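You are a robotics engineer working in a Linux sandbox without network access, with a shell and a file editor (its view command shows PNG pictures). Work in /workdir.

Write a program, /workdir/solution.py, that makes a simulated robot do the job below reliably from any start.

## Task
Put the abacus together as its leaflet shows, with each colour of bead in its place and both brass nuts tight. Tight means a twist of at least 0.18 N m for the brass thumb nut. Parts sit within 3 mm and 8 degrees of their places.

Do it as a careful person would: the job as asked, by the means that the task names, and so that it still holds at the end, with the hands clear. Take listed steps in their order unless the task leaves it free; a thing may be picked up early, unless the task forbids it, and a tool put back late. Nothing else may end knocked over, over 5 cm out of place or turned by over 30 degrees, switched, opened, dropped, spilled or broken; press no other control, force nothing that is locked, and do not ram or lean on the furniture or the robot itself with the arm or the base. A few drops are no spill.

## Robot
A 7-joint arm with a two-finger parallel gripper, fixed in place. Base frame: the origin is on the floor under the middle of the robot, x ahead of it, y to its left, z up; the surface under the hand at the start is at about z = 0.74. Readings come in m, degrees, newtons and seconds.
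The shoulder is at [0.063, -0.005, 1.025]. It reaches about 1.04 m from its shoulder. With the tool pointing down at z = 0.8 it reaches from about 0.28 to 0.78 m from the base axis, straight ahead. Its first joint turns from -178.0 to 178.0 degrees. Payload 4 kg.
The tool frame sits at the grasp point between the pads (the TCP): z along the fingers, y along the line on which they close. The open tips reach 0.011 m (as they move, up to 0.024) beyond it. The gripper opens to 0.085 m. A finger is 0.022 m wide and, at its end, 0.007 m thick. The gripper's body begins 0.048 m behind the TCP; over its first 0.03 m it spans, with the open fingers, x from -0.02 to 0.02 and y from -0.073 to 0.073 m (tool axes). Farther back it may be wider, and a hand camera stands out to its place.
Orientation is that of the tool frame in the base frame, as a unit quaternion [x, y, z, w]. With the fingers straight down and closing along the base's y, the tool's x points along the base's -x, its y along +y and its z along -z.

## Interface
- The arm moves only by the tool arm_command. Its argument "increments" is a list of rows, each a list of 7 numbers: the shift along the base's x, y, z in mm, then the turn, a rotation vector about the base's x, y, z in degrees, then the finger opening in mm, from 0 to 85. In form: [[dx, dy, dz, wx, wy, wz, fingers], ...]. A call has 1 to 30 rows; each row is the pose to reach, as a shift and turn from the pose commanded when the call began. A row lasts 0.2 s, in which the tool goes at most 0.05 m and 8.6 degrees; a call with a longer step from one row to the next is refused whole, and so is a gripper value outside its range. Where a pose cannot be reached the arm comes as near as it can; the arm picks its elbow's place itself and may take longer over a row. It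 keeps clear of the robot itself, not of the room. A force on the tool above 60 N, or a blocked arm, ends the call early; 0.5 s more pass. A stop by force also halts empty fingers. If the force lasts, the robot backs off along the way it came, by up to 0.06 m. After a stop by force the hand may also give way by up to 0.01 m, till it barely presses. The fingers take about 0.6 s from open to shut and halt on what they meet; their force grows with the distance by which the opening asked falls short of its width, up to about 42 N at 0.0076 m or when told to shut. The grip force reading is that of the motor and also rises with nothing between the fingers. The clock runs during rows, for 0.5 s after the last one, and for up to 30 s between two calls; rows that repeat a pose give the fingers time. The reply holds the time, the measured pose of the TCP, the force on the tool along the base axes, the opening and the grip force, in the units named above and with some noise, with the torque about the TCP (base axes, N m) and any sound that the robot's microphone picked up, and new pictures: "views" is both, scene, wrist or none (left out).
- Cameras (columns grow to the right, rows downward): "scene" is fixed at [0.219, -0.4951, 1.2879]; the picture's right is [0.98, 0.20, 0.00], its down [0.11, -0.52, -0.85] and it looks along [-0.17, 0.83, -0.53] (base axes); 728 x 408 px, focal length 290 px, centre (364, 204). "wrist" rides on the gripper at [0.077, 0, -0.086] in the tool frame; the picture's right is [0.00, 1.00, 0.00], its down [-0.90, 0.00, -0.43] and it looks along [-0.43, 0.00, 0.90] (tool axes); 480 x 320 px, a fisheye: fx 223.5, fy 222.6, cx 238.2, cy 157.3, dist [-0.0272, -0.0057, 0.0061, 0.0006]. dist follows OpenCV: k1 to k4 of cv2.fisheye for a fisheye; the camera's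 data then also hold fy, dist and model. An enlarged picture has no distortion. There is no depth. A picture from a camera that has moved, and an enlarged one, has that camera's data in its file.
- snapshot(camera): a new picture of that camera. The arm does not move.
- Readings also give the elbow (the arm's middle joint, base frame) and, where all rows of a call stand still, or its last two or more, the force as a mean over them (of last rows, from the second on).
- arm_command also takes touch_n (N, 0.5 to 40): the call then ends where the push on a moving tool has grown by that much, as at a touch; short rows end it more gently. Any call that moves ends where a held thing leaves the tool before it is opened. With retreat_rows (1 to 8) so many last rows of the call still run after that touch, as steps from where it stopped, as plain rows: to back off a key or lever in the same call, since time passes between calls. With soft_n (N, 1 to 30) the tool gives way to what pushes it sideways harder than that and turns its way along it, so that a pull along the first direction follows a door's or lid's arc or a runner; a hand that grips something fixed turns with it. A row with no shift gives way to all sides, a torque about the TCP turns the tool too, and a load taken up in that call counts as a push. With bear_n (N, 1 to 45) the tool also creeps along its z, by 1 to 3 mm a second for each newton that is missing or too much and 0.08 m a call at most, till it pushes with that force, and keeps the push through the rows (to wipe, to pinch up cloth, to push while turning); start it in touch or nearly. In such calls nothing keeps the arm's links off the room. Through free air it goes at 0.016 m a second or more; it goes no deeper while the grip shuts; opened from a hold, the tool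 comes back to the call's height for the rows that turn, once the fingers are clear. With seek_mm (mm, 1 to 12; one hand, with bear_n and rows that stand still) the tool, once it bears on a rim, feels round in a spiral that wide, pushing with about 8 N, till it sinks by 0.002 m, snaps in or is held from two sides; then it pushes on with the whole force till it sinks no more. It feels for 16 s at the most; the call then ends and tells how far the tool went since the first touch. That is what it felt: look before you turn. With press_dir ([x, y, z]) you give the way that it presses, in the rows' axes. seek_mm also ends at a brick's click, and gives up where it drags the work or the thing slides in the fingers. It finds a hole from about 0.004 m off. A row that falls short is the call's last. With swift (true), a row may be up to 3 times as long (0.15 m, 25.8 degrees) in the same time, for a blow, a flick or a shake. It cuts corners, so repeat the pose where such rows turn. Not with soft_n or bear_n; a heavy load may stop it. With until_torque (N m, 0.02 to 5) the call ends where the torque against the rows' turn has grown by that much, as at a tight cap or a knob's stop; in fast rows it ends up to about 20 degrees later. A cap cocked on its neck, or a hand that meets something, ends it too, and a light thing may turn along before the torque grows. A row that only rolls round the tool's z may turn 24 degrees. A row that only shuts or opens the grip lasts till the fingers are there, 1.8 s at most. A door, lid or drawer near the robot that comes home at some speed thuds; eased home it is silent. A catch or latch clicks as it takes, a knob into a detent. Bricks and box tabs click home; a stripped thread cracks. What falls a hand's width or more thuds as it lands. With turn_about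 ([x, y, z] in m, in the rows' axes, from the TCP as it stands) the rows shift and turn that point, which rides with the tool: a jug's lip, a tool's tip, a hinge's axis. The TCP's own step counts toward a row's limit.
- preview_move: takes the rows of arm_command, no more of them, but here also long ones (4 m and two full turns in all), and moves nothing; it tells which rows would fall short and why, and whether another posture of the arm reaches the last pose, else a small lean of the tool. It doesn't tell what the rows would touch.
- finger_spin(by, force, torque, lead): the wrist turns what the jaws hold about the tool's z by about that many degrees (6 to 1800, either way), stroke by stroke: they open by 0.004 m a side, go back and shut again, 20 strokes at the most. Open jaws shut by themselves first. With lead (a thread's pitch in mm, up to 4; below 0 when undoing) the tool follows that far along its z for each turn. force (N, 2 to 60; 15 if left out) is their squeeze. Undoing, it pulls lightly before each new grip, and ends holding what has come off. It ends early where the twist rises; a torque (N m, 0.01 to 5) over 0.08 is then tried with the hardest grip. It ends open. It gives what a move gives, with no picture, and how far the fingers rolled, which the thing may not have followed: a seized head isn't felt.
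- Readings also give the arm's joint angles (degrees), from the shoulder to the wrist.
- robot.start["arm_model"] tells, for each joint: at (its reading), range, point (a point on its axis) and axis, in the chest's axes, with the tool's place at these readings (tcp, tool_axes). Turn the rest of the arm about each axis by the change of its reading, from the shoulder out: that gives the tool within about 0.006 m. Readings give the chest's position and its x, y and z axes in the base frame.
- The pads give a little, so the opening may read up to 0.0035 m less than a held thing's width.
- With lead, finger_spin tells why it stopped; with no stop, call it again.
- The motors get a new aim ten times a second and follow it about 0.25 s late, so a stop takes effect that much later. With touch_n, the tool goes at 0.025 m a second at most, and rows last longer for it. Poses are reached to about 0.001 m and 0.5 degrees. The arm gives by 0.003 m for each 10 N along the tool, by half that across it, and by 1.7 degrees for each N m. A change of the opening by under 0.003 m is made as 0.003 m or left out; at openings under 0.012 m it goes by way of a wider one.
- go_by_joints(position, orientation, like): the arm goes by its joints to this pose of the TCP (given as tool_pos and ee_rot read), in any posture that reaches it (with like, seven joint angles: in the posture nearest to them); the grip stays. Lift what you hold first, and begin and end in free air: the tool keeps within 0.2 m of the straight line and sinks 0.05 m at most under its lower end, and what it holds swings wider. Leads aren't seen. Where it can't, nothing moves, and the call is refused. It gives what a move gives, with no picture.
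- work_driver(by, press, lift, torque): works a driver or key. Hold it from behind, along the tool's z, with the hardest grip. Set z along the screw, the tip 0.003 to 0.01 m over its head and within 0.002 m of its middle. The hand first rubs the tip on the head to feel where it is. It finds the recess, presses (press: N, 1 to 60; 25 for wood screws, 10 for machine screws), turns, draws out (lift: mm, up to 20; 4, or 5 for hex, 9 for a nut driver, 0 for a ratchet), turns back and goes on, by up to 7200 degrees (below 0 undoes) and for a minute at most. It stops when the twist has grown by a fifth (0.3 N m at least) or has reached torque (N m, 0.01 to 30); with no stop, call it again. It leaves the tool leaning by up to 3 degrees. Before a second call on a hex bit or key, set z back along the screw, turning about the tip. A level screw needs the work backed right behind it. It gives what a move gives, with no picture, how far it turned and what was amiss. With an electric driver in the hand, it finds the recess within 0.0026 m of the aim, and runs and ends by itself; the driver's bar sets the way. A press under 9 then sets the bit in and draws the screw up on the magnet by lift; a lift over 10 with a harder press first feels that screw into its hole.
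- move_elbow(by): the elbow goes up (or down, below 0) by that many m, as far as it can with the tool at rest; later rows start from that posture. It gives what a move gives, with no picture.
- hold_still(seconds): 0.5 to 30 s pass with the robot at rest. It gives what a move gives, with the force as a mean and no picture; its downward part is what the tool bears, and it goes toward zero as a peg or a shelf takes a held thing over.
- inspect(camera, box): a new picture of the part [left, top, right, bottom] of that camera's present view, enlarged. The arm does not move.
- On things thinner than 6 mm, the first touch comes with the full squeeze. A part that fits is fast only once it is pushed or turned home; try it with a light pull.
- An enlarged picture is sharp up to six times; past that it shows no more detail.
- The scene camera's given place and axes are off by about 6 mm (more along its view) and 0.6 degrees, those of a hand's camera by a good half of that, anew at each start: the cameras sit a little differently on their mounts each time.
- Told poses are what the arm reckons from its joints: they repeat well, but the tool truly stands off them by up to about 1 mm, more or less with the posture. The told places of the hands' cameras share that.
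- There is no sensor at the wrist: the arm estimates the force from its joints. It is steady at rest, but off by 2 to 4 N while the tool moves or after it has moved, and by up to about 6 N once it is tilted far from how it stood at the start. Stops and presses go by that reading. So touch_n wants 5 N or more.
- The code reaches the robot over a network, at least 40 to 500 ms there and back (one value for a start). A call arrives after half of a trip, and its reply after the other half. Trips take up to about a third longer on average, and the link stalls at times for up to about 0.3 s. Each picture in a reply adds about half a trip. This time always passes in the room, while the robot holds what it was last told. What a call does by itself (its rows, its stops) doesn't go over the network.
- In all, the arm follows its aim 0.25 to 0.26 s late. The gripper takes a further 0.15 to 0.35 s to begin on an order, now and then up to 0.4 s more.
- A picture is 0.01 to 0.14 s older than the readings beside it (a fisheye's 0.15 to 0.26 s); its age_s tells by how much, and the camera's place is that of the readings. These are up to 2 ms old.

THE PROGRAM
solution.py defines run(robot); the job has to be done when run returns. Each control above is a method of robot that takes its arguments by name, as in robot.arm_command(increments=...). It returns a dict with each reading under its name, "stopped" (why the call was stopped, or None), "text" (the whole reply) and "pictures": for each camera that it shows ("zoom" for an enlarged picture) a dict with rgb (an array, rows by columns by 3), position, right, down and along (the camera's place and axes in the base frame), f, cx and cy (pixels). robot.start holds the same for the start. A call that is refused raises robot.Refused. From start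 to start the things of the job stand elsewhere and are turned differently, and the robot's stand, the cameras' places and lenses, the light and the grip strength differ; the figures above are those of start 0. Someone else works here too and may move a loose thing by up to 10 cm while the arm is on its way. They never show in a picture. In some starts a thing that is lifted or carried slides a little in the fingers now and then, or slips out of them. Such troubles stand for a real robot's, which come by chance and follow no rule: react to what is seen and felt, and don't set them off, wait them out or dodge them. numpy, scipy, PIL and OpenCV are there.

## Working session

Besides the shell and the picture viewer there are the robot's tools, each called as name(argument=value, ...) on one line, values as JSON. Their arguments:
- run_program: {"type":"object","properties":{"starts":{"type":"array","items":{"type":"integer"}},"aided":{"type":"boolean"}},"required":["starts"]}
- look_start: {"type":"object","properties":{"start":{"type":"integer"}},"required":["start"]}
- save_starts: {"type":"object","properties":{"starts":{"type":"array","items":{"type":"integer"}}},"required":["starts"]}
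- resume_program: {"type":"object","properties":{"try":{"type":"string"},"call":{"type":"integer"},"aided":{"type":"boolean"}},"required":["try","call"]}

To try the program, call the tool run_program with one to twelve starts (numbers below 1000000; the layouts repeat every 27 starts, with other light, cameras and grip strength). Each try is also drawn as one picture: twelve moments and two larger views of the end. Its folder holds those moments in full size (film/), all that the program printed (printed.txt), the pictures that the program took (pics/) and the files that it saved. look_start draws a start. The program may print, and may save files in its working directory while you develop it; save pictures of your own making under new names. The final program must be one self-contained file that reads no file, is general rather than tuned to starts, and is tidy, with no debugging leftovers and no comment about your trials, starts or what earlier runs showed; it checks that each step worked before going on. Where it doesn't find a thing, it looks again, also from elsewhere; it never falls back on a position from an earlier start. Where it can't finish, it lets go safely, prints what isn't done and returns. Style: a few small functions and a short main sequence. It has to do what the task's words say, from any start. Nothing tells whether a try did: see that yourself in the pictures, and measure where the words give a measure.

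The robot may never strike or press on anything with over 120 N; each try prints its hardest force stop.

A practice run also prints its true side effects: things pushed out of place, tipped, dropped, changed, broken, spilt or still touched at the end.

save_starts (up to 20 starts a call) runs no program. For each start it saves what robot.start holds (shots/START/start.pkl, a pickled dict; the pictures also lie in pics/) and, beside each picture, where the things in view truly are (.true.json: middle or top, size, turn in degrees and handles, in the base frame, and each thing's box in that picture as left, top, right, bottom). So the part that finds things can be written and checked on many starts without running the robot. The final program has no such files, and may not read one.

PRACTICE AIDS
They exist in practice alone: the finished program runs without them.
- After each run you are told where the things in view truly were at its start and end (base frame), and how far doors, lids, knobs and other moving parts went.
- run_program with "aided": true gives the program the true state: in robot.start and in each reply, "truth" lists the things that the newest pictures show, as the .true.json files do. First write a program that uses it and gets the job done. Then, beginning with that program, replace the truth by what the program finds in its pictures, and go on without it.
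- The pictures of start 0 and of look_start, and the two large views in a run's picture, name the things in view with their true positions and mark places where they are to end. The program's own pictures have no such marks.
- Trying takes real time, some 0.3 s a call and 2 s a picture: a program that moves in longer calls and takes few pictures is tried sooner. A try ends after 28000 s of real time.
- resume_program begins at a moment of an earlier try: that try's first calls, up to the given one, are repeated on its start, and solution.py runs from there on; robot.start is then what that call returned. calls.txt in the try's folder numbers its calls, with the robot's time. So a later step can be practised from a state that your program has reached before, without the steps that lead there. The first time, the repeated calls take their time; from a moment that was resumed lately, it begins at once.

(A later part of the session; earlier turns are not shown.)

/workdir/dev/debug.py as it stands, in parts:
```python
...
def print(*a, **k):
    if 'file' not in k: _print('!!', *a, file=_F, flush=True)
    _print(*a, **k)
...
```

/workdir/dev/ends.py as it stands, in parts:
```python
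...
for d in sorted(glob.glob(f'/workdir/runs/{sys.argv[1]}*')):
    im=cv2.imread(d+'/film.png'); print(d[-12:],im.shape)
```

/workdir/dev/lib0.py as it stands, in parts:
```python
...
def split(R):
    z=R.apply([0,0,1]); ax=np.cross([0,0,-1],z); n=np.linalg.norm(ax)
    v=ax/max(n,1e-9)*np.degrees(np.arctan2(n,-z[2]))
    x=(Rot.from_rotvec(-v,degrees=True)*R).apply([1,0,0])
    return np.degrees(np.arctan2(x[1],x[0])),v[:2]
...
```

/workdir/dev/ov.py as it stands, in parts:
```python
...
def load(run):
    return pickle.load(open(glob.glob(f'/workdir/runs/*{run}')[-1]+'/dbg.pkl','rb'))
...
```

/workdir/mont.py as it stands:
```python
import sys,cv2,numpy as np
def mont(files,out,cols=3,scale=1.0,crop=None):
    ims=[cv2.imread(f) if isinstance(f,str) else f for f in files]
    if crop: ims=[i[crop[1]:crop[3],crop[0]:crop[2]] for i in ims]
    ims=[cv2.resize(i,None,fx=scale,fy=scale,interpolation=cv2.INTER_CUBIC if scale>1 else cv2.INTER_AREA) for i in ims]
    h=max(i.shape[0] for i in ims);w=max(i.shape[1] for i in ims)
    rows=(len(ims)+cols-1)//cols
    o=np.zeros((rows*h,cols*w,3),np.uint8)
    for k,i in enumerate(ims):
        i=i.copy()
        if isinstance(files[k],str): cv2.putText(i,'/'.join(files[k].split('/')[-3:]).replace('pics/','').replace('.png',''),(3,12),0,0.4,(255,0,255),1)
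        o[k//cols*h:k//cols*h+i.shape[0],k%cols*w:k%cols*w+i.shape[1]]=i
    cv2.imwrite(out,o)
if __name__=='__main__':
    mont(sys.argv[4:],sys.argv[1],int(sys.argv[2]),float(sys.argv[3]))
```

```bash
cd /workdir && export OMP_NUM_THREADS=1; python3 - <<'E'
import json,glob,cv2,numpy as np
from mont import mont
T={int(l.split()[0]):float(l.split()[1]) for l in open('runs/026_start1243/calls.txt') if l[0].isdigit()}
fs=sorted(glob.glob('runs/026_start1243/pics/*_zoom.json'))
ims=[]
for f in fs:
    n=int(f.split('/')[-1][:3]); t=T.get(n,0)
    if 572<t<665:
        d=json.load(open(f)); print(n,t,d['position'],end=' | ')
        im=cv2.resize(cv2.imread(f[:-4]+'png'),(240,240)); cv2.putText(im,f'{n} {t:.0f}s',(4,18),0,.6,(0,255,255),2); ims.append(im)
mont(ims[:24],'tmp/a.png',6,1)
E
awk '$2>635 && $2<670' runs/026_start1243/calls.txt | awk '{printf "%s:%s:%s ", $1,$2,substr($4,1,3)}'
```

```text
322 577.9 [0.5385, 0.2171, 1.1259] | 324 580.0 [0.4667, 0.4928, 1.1417] | 326 584.3 [0.4128, 0.5446, 0.8975] | 335 597.9 [0.5738, 0.1825, 1.1262] | 337 602.5 [0.6369, 0.1957, 1.0954] | 341 611.0 [0.6375, 0.1963, 1.0447] | 346 619.4 [0.5733, 0.1815, 1.1249] | 348 622.9 [0.776, 0.0658, 1.1425] | 350 630.3 [0.8476, 0.0636, 0.8975] | 359 641.8 [0.6087, 0.146, 1.126] | 361 643.7 [0.6872, 0.2246, 1.126] | 363 648.4 [0.7124, -0.0985, 1.1413] | 365 650.6 [0.7835, -0.1212, 0.897] | 373 659.7 [0.6096, 0.1456, 1.1266] | 375 662.1 [0.6722, 0.1605, 1.0852] | 355:635.7:arm 356:635.8:ins 357:638.5:arm 358:640.2:arm 359:641.8:arm 360:643.4:arm 361:643.7:ins 362:648.3:arm 363:648.4:ins 364:650.5:arm 365:650.6:ins 366:652.7:arm 367:652.9:ins 368:655.1:arm 369:655.2:ins 370:657.1:arm 371:657.2:ins 372:659.5:arm 373:659.7:ins 374:662.0:arm 375:662.1:ins 376:664.4:arm 377:664.5:ins 
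```

View /workdir/tmp/a.png

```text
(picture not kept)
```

```bash
cd /workdir && export OMP_NUM_THREADS=1; python3 - <<'E'
import json,glob,cv2,numpy as np
from mont import mont
fs=sorted(glob.glob('runs/026_start1243/pics/*_zoom.json'))
ims=[]
for f in fs:
    n=int(f.split('/')[-1][:3])
    if 375<n<425:
        d=json.load(open(f)); print(n,d['position'],end=' | ')
        im=cv2.resize(cv2.imread(f[:-4]+'png'),(220,220)); cv2.putText(im,f'{n}',(4,18),0,.6,(0,255,255),2); ims.append(im)
mont(ims[:18],'tmp/a.png',6,1)
E
echo; awk '$1>=345 && $1<=400' runs/026_start1243/calls.txt | awk '{printf "%s:%s:%s ", $1,$2,substr($4,1,3)}'
```

```text
378 [0.6744, 0.1621, 1.041] | 383 [0.6088, 0.1454, 1.1256] | 385 [0.2047, 0.3586, 1.1419] | 387 [0.2247, 0.4301, 0.8965] | 395 [0.5738, 0.1818, 1.1259] | 397 [0.6366, 0.1956, 1.0862] | 400 [0.6384, 0.1961, 1.0417] | 405 [0.5738, 0.1809, 1.1257] | 407 [0.3179, 0.4628, 1.208] | 409 [0.4841, 0.318, 1.2075] | 412 [0.5758, 0.1188, 1.2076] | 414 [0.5809, -0.1016, 1.2081] | 416 [0.7019, -0.1254, 1.2195] | 418 [0.7052, 0.1025, 1.2195] | 420 [0.6322, 0.3165, 1.2193] | 422 [0.4911, 0.4588, 1.2182] | 424 [0.6932, 0.0961, 1.1419] | 
345:617.4:arm 346:619.4:arm 347:621.2:arm 348:622.9:arm 349:625.1:arm 350:630.3:arm 351:630.4:ins 352:632.2:arm 353:632.3:ins 354:633.5:arm 355:635.7:arm 356:635.8:ins 357:638.5:arm 358:640.2:arm 359:641.8:arm 360:643.4:arm 361:643.7:ins 362:648.3:arm 363:648.4:ins 364:650.5:arm 365:650.6:ins 366:652.7:arm 367:652.9:ins 368:655.1:arm 369:655.2:ins 370:657.1:arm 371:657.2:ins 372:659.5:arm 373:659.7:ins 374:662.0:arm 375:662.1:ins 376:664.4:arm 377:664.5:ins 378:676.6:arm 379:676.7:ins 380:681.2:arm 381:681.3:ins 382:683.4:arm 383:685.4:arm 384:687.0:arm 385:688.7:arm 386:691.6:arm 387:693.4:arm 388:695.2:arm 389:695.4:ins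 390:697.1:arm 391:697.2:ins 392:702.5:arm 393:702.6:ins 394:704.5:arm 395:704.7:ins 396:706.6:arm 397:706.7:ins 398:708.6:arm 399:708.7:ins 400:710.6:arm 
```

View /workdir/tmp/a.png

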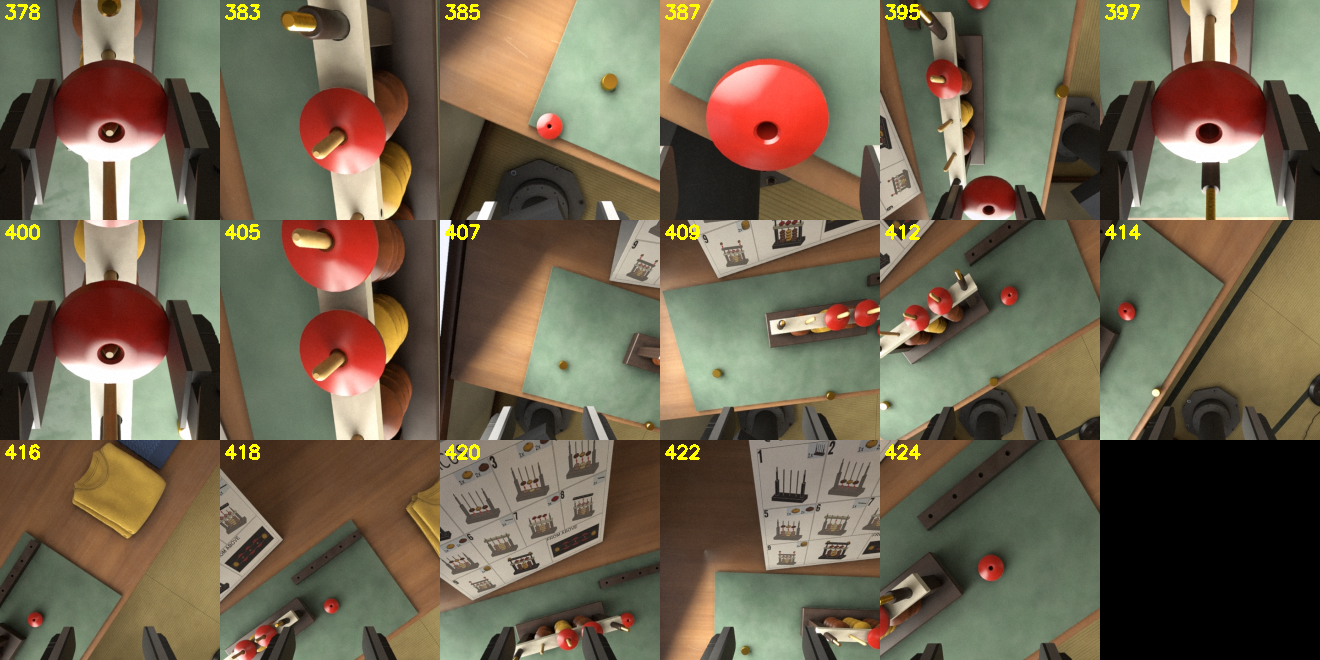

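```bash
cd /workdir && export OMP_NUM_THREADS=1; python3 - <<'E'
import json,glob,cv2,numpy as np
from mont import mont
C=[l.split() for l in open('runs/026_start1243/calls.txt') if l[0].isdigit()]
ins=[i for i,c in enumerate(C) if c[3].startswith('inspect')]
fs=sorted(glob.glob('runs/026_start1243/pics/*_zoom.json')); print(len(ins),len(fs))
ims=[]
for k,f in enumerate(fs):
    n=int(f.split('/')[-1][:3])
    if 423<n<445 or n in (348,350,359):
        d=json.load(open(f)); i=ins[k]; print(n,'call',C[i][0],C[i][1],d['position'],'then',[c[1] for c in C[i+1:ins[k+1]]])
        if n>423:
            im=cv2.resize(cv2.imread(f[:-4]+'png'),(300,300)); cv2.putText(im,f'{n}',(4,18),0,.6,(0,255,255),2); ims.append(im)
mont(ims[:5],'tmp/a.png',5,1)
E
```

```text
192 192
348 call 307 549.3 [0.776, 0.0658, 1.1425] then ['553.6']
350 call 309 553.7 [0.8476, 0.0636, 0.8975] then ['555.6', '557.7', '559.8', '561.4', '562.7', '564.3', '568.3']
359 call 317 568.5 [0.6087, 0.146, 1.126] then ['570.2']
424 call 379 676.7 [0.6932, 0.0961, 1.1419] then ['681.2']
426 call 381 681.3 [0.767, 0.0948, 0.8979] then ['683.4', '685.4', '687.0', '688.7', '691.6', '693.4', '695.2']
435 call 389 695.4 [0.5377, 0.2167, 1.1268] then ['697.1']
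437 call 391 697.2 [0.6163, 0.2948, 1.1262] then ['702.5']
439 call 393 702.6 [0.117, 0.3988, 1.2119] then ['704.5']
441 call 395 704.7 [0.2746, 0.3412, 1.212] then ['706.6']
443 call 397 706.7 [0.3937, 0.2241, 1.2119] then ['708.6']
```

View /workdir/tmp/a.png

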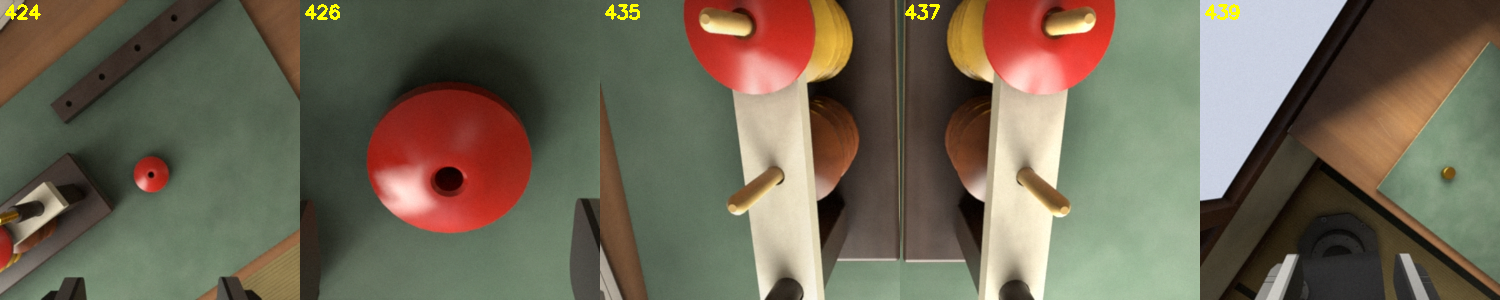

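```bash
cd /workdir && export OMP_NUM_THREADS=1; python3 - <<'E'
import glob,cv2,numpy as np
from mont import mont
a=[];b=[]
for d in sorted(glob.glob('runs/026_start*')):
    s=d.split('start')[1]
    if s=='1243': continue
    im=cv2.imread(sorted(glob.glob(d+'/film/*.png'))[-1]); 
    z=cv2.imread(sorted(glob.glob(d+'/pics/*_zoom.png'))[-1]); z=cv2.resize(z,(300,300)); cv2.putText(z,s,(4,20),0,.7,(0,255,255),2); b.append(z)
    f=cv2.imread(d+'/film.png')[600:,640:]; f=cv2.resize(f,(400,250)); cv2.putText(f,s,(4,20),0,.7,(0,255,255),2); a.append(f)
print(im.shape)
mont(b,'tmp/b.png',4,1)
E
for s in runs/026_start*; do echo -n "${s##*start}: "; grep finger_spin $s/calls.txt | wc -l; done | tr '\n' ' '; cmp solution.py runs/026_start1088/solution.py && echo same
```

```text
(400, 640, 3)
1088: 8 1120: 8 1151: 9 1173: 10 1202: 10 1215: 8 1243: 0 1276: 8 1305: 8 1343: 8 1376: 8 1393: 8 same
```

View /workdir/tmp/b.png

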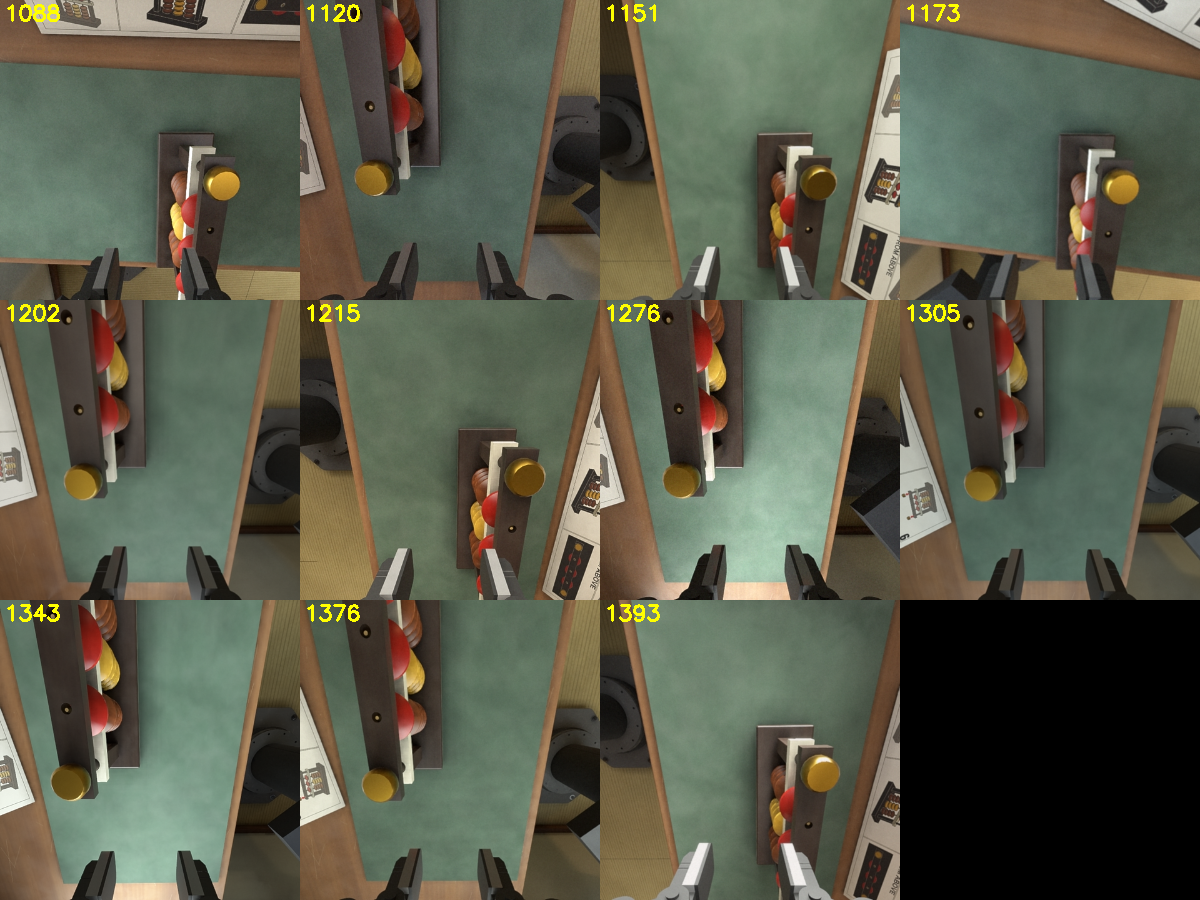

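```bash
cd /workdir && export OMP_NUM_THREADS=1; python3 - <<'E'
import glob,cv2,numpy as np
from mont import mont
a=[]
for d in sorted(glob.glob('runs/026_start*')):
    s=d.split('start')[1]
    if s=='1243': continue
    im=cv2.imread(sorted(glob.glob(d+'/film/*.png'))[-1])[170:370,90:370]
    im=cv2.resize(im,(392,280),interpolation=cv2.INTER_CUBIC); im=np.clip(255*(im/255.)**.7,0,255).astype(np.uint8); cv2.putText(im,s,(4,20),0,.7,(0,255,255),2); a.append(im)
mont(a,'tmp/b.png',4,1)
E
```

```text
(no output)
```

View /workdir/tmp/b.png

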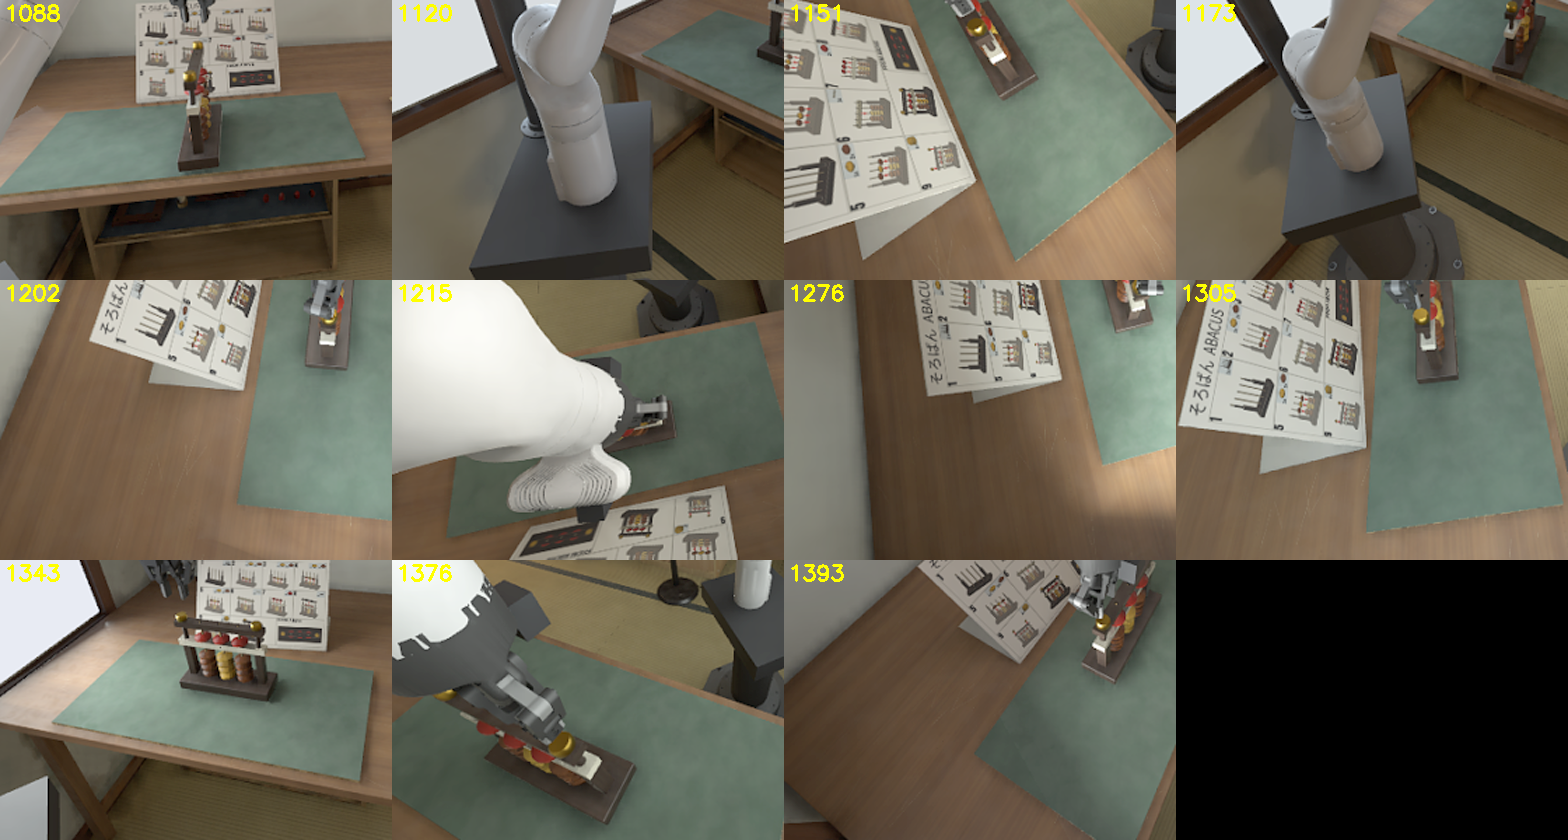

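```bash
cd /workdir && export OMP_NUM_THREADS=1; python3 - <<'E'
import glob,cv2,numpy as np
from mont import mont
a=[]
for d in sorted(glob.glob('runs/026_start*')):
    s=d.split('start')[1]
    if s=='1243': continue
    im=cv2.imread(sorted(glob.glob(d+'/film/*.png'))[-1])
    i=im.astype(int); red=(i[...,2]>90)&(i[...,2]>2.2*i[...,1])&(i[...,2]>2.2*i[...,0])
    m=cv2.boxFilter(red.astype(np.float32),-1,(31,31)); y,x=np.unravel_index(m.argmax(),m.shape)
    x=int(np.clip(x,70,570)); y=int(np.clip(y,70,330))
    c=cv2.resize(im[y-70:y+70,x-70:x+70],(250,250),interpolation=cv2.INTER_CUBIC); c=np.clip(255*(c/255.)**.7,0,255).astype(np.uint8)
    w=cv2.resize(cv2.imread(d+'/film.png')[600:,760:1160],(250,250),interpolation=cv2.INTER_AREA)
    o=np.hstack([c,w]); cv2.putText(o,s,(4,20),0,.7,(0,255,255),2); a.append(o)
mont(a,'tmp/b.png',3,1)
E
```

```text
(no output)
```

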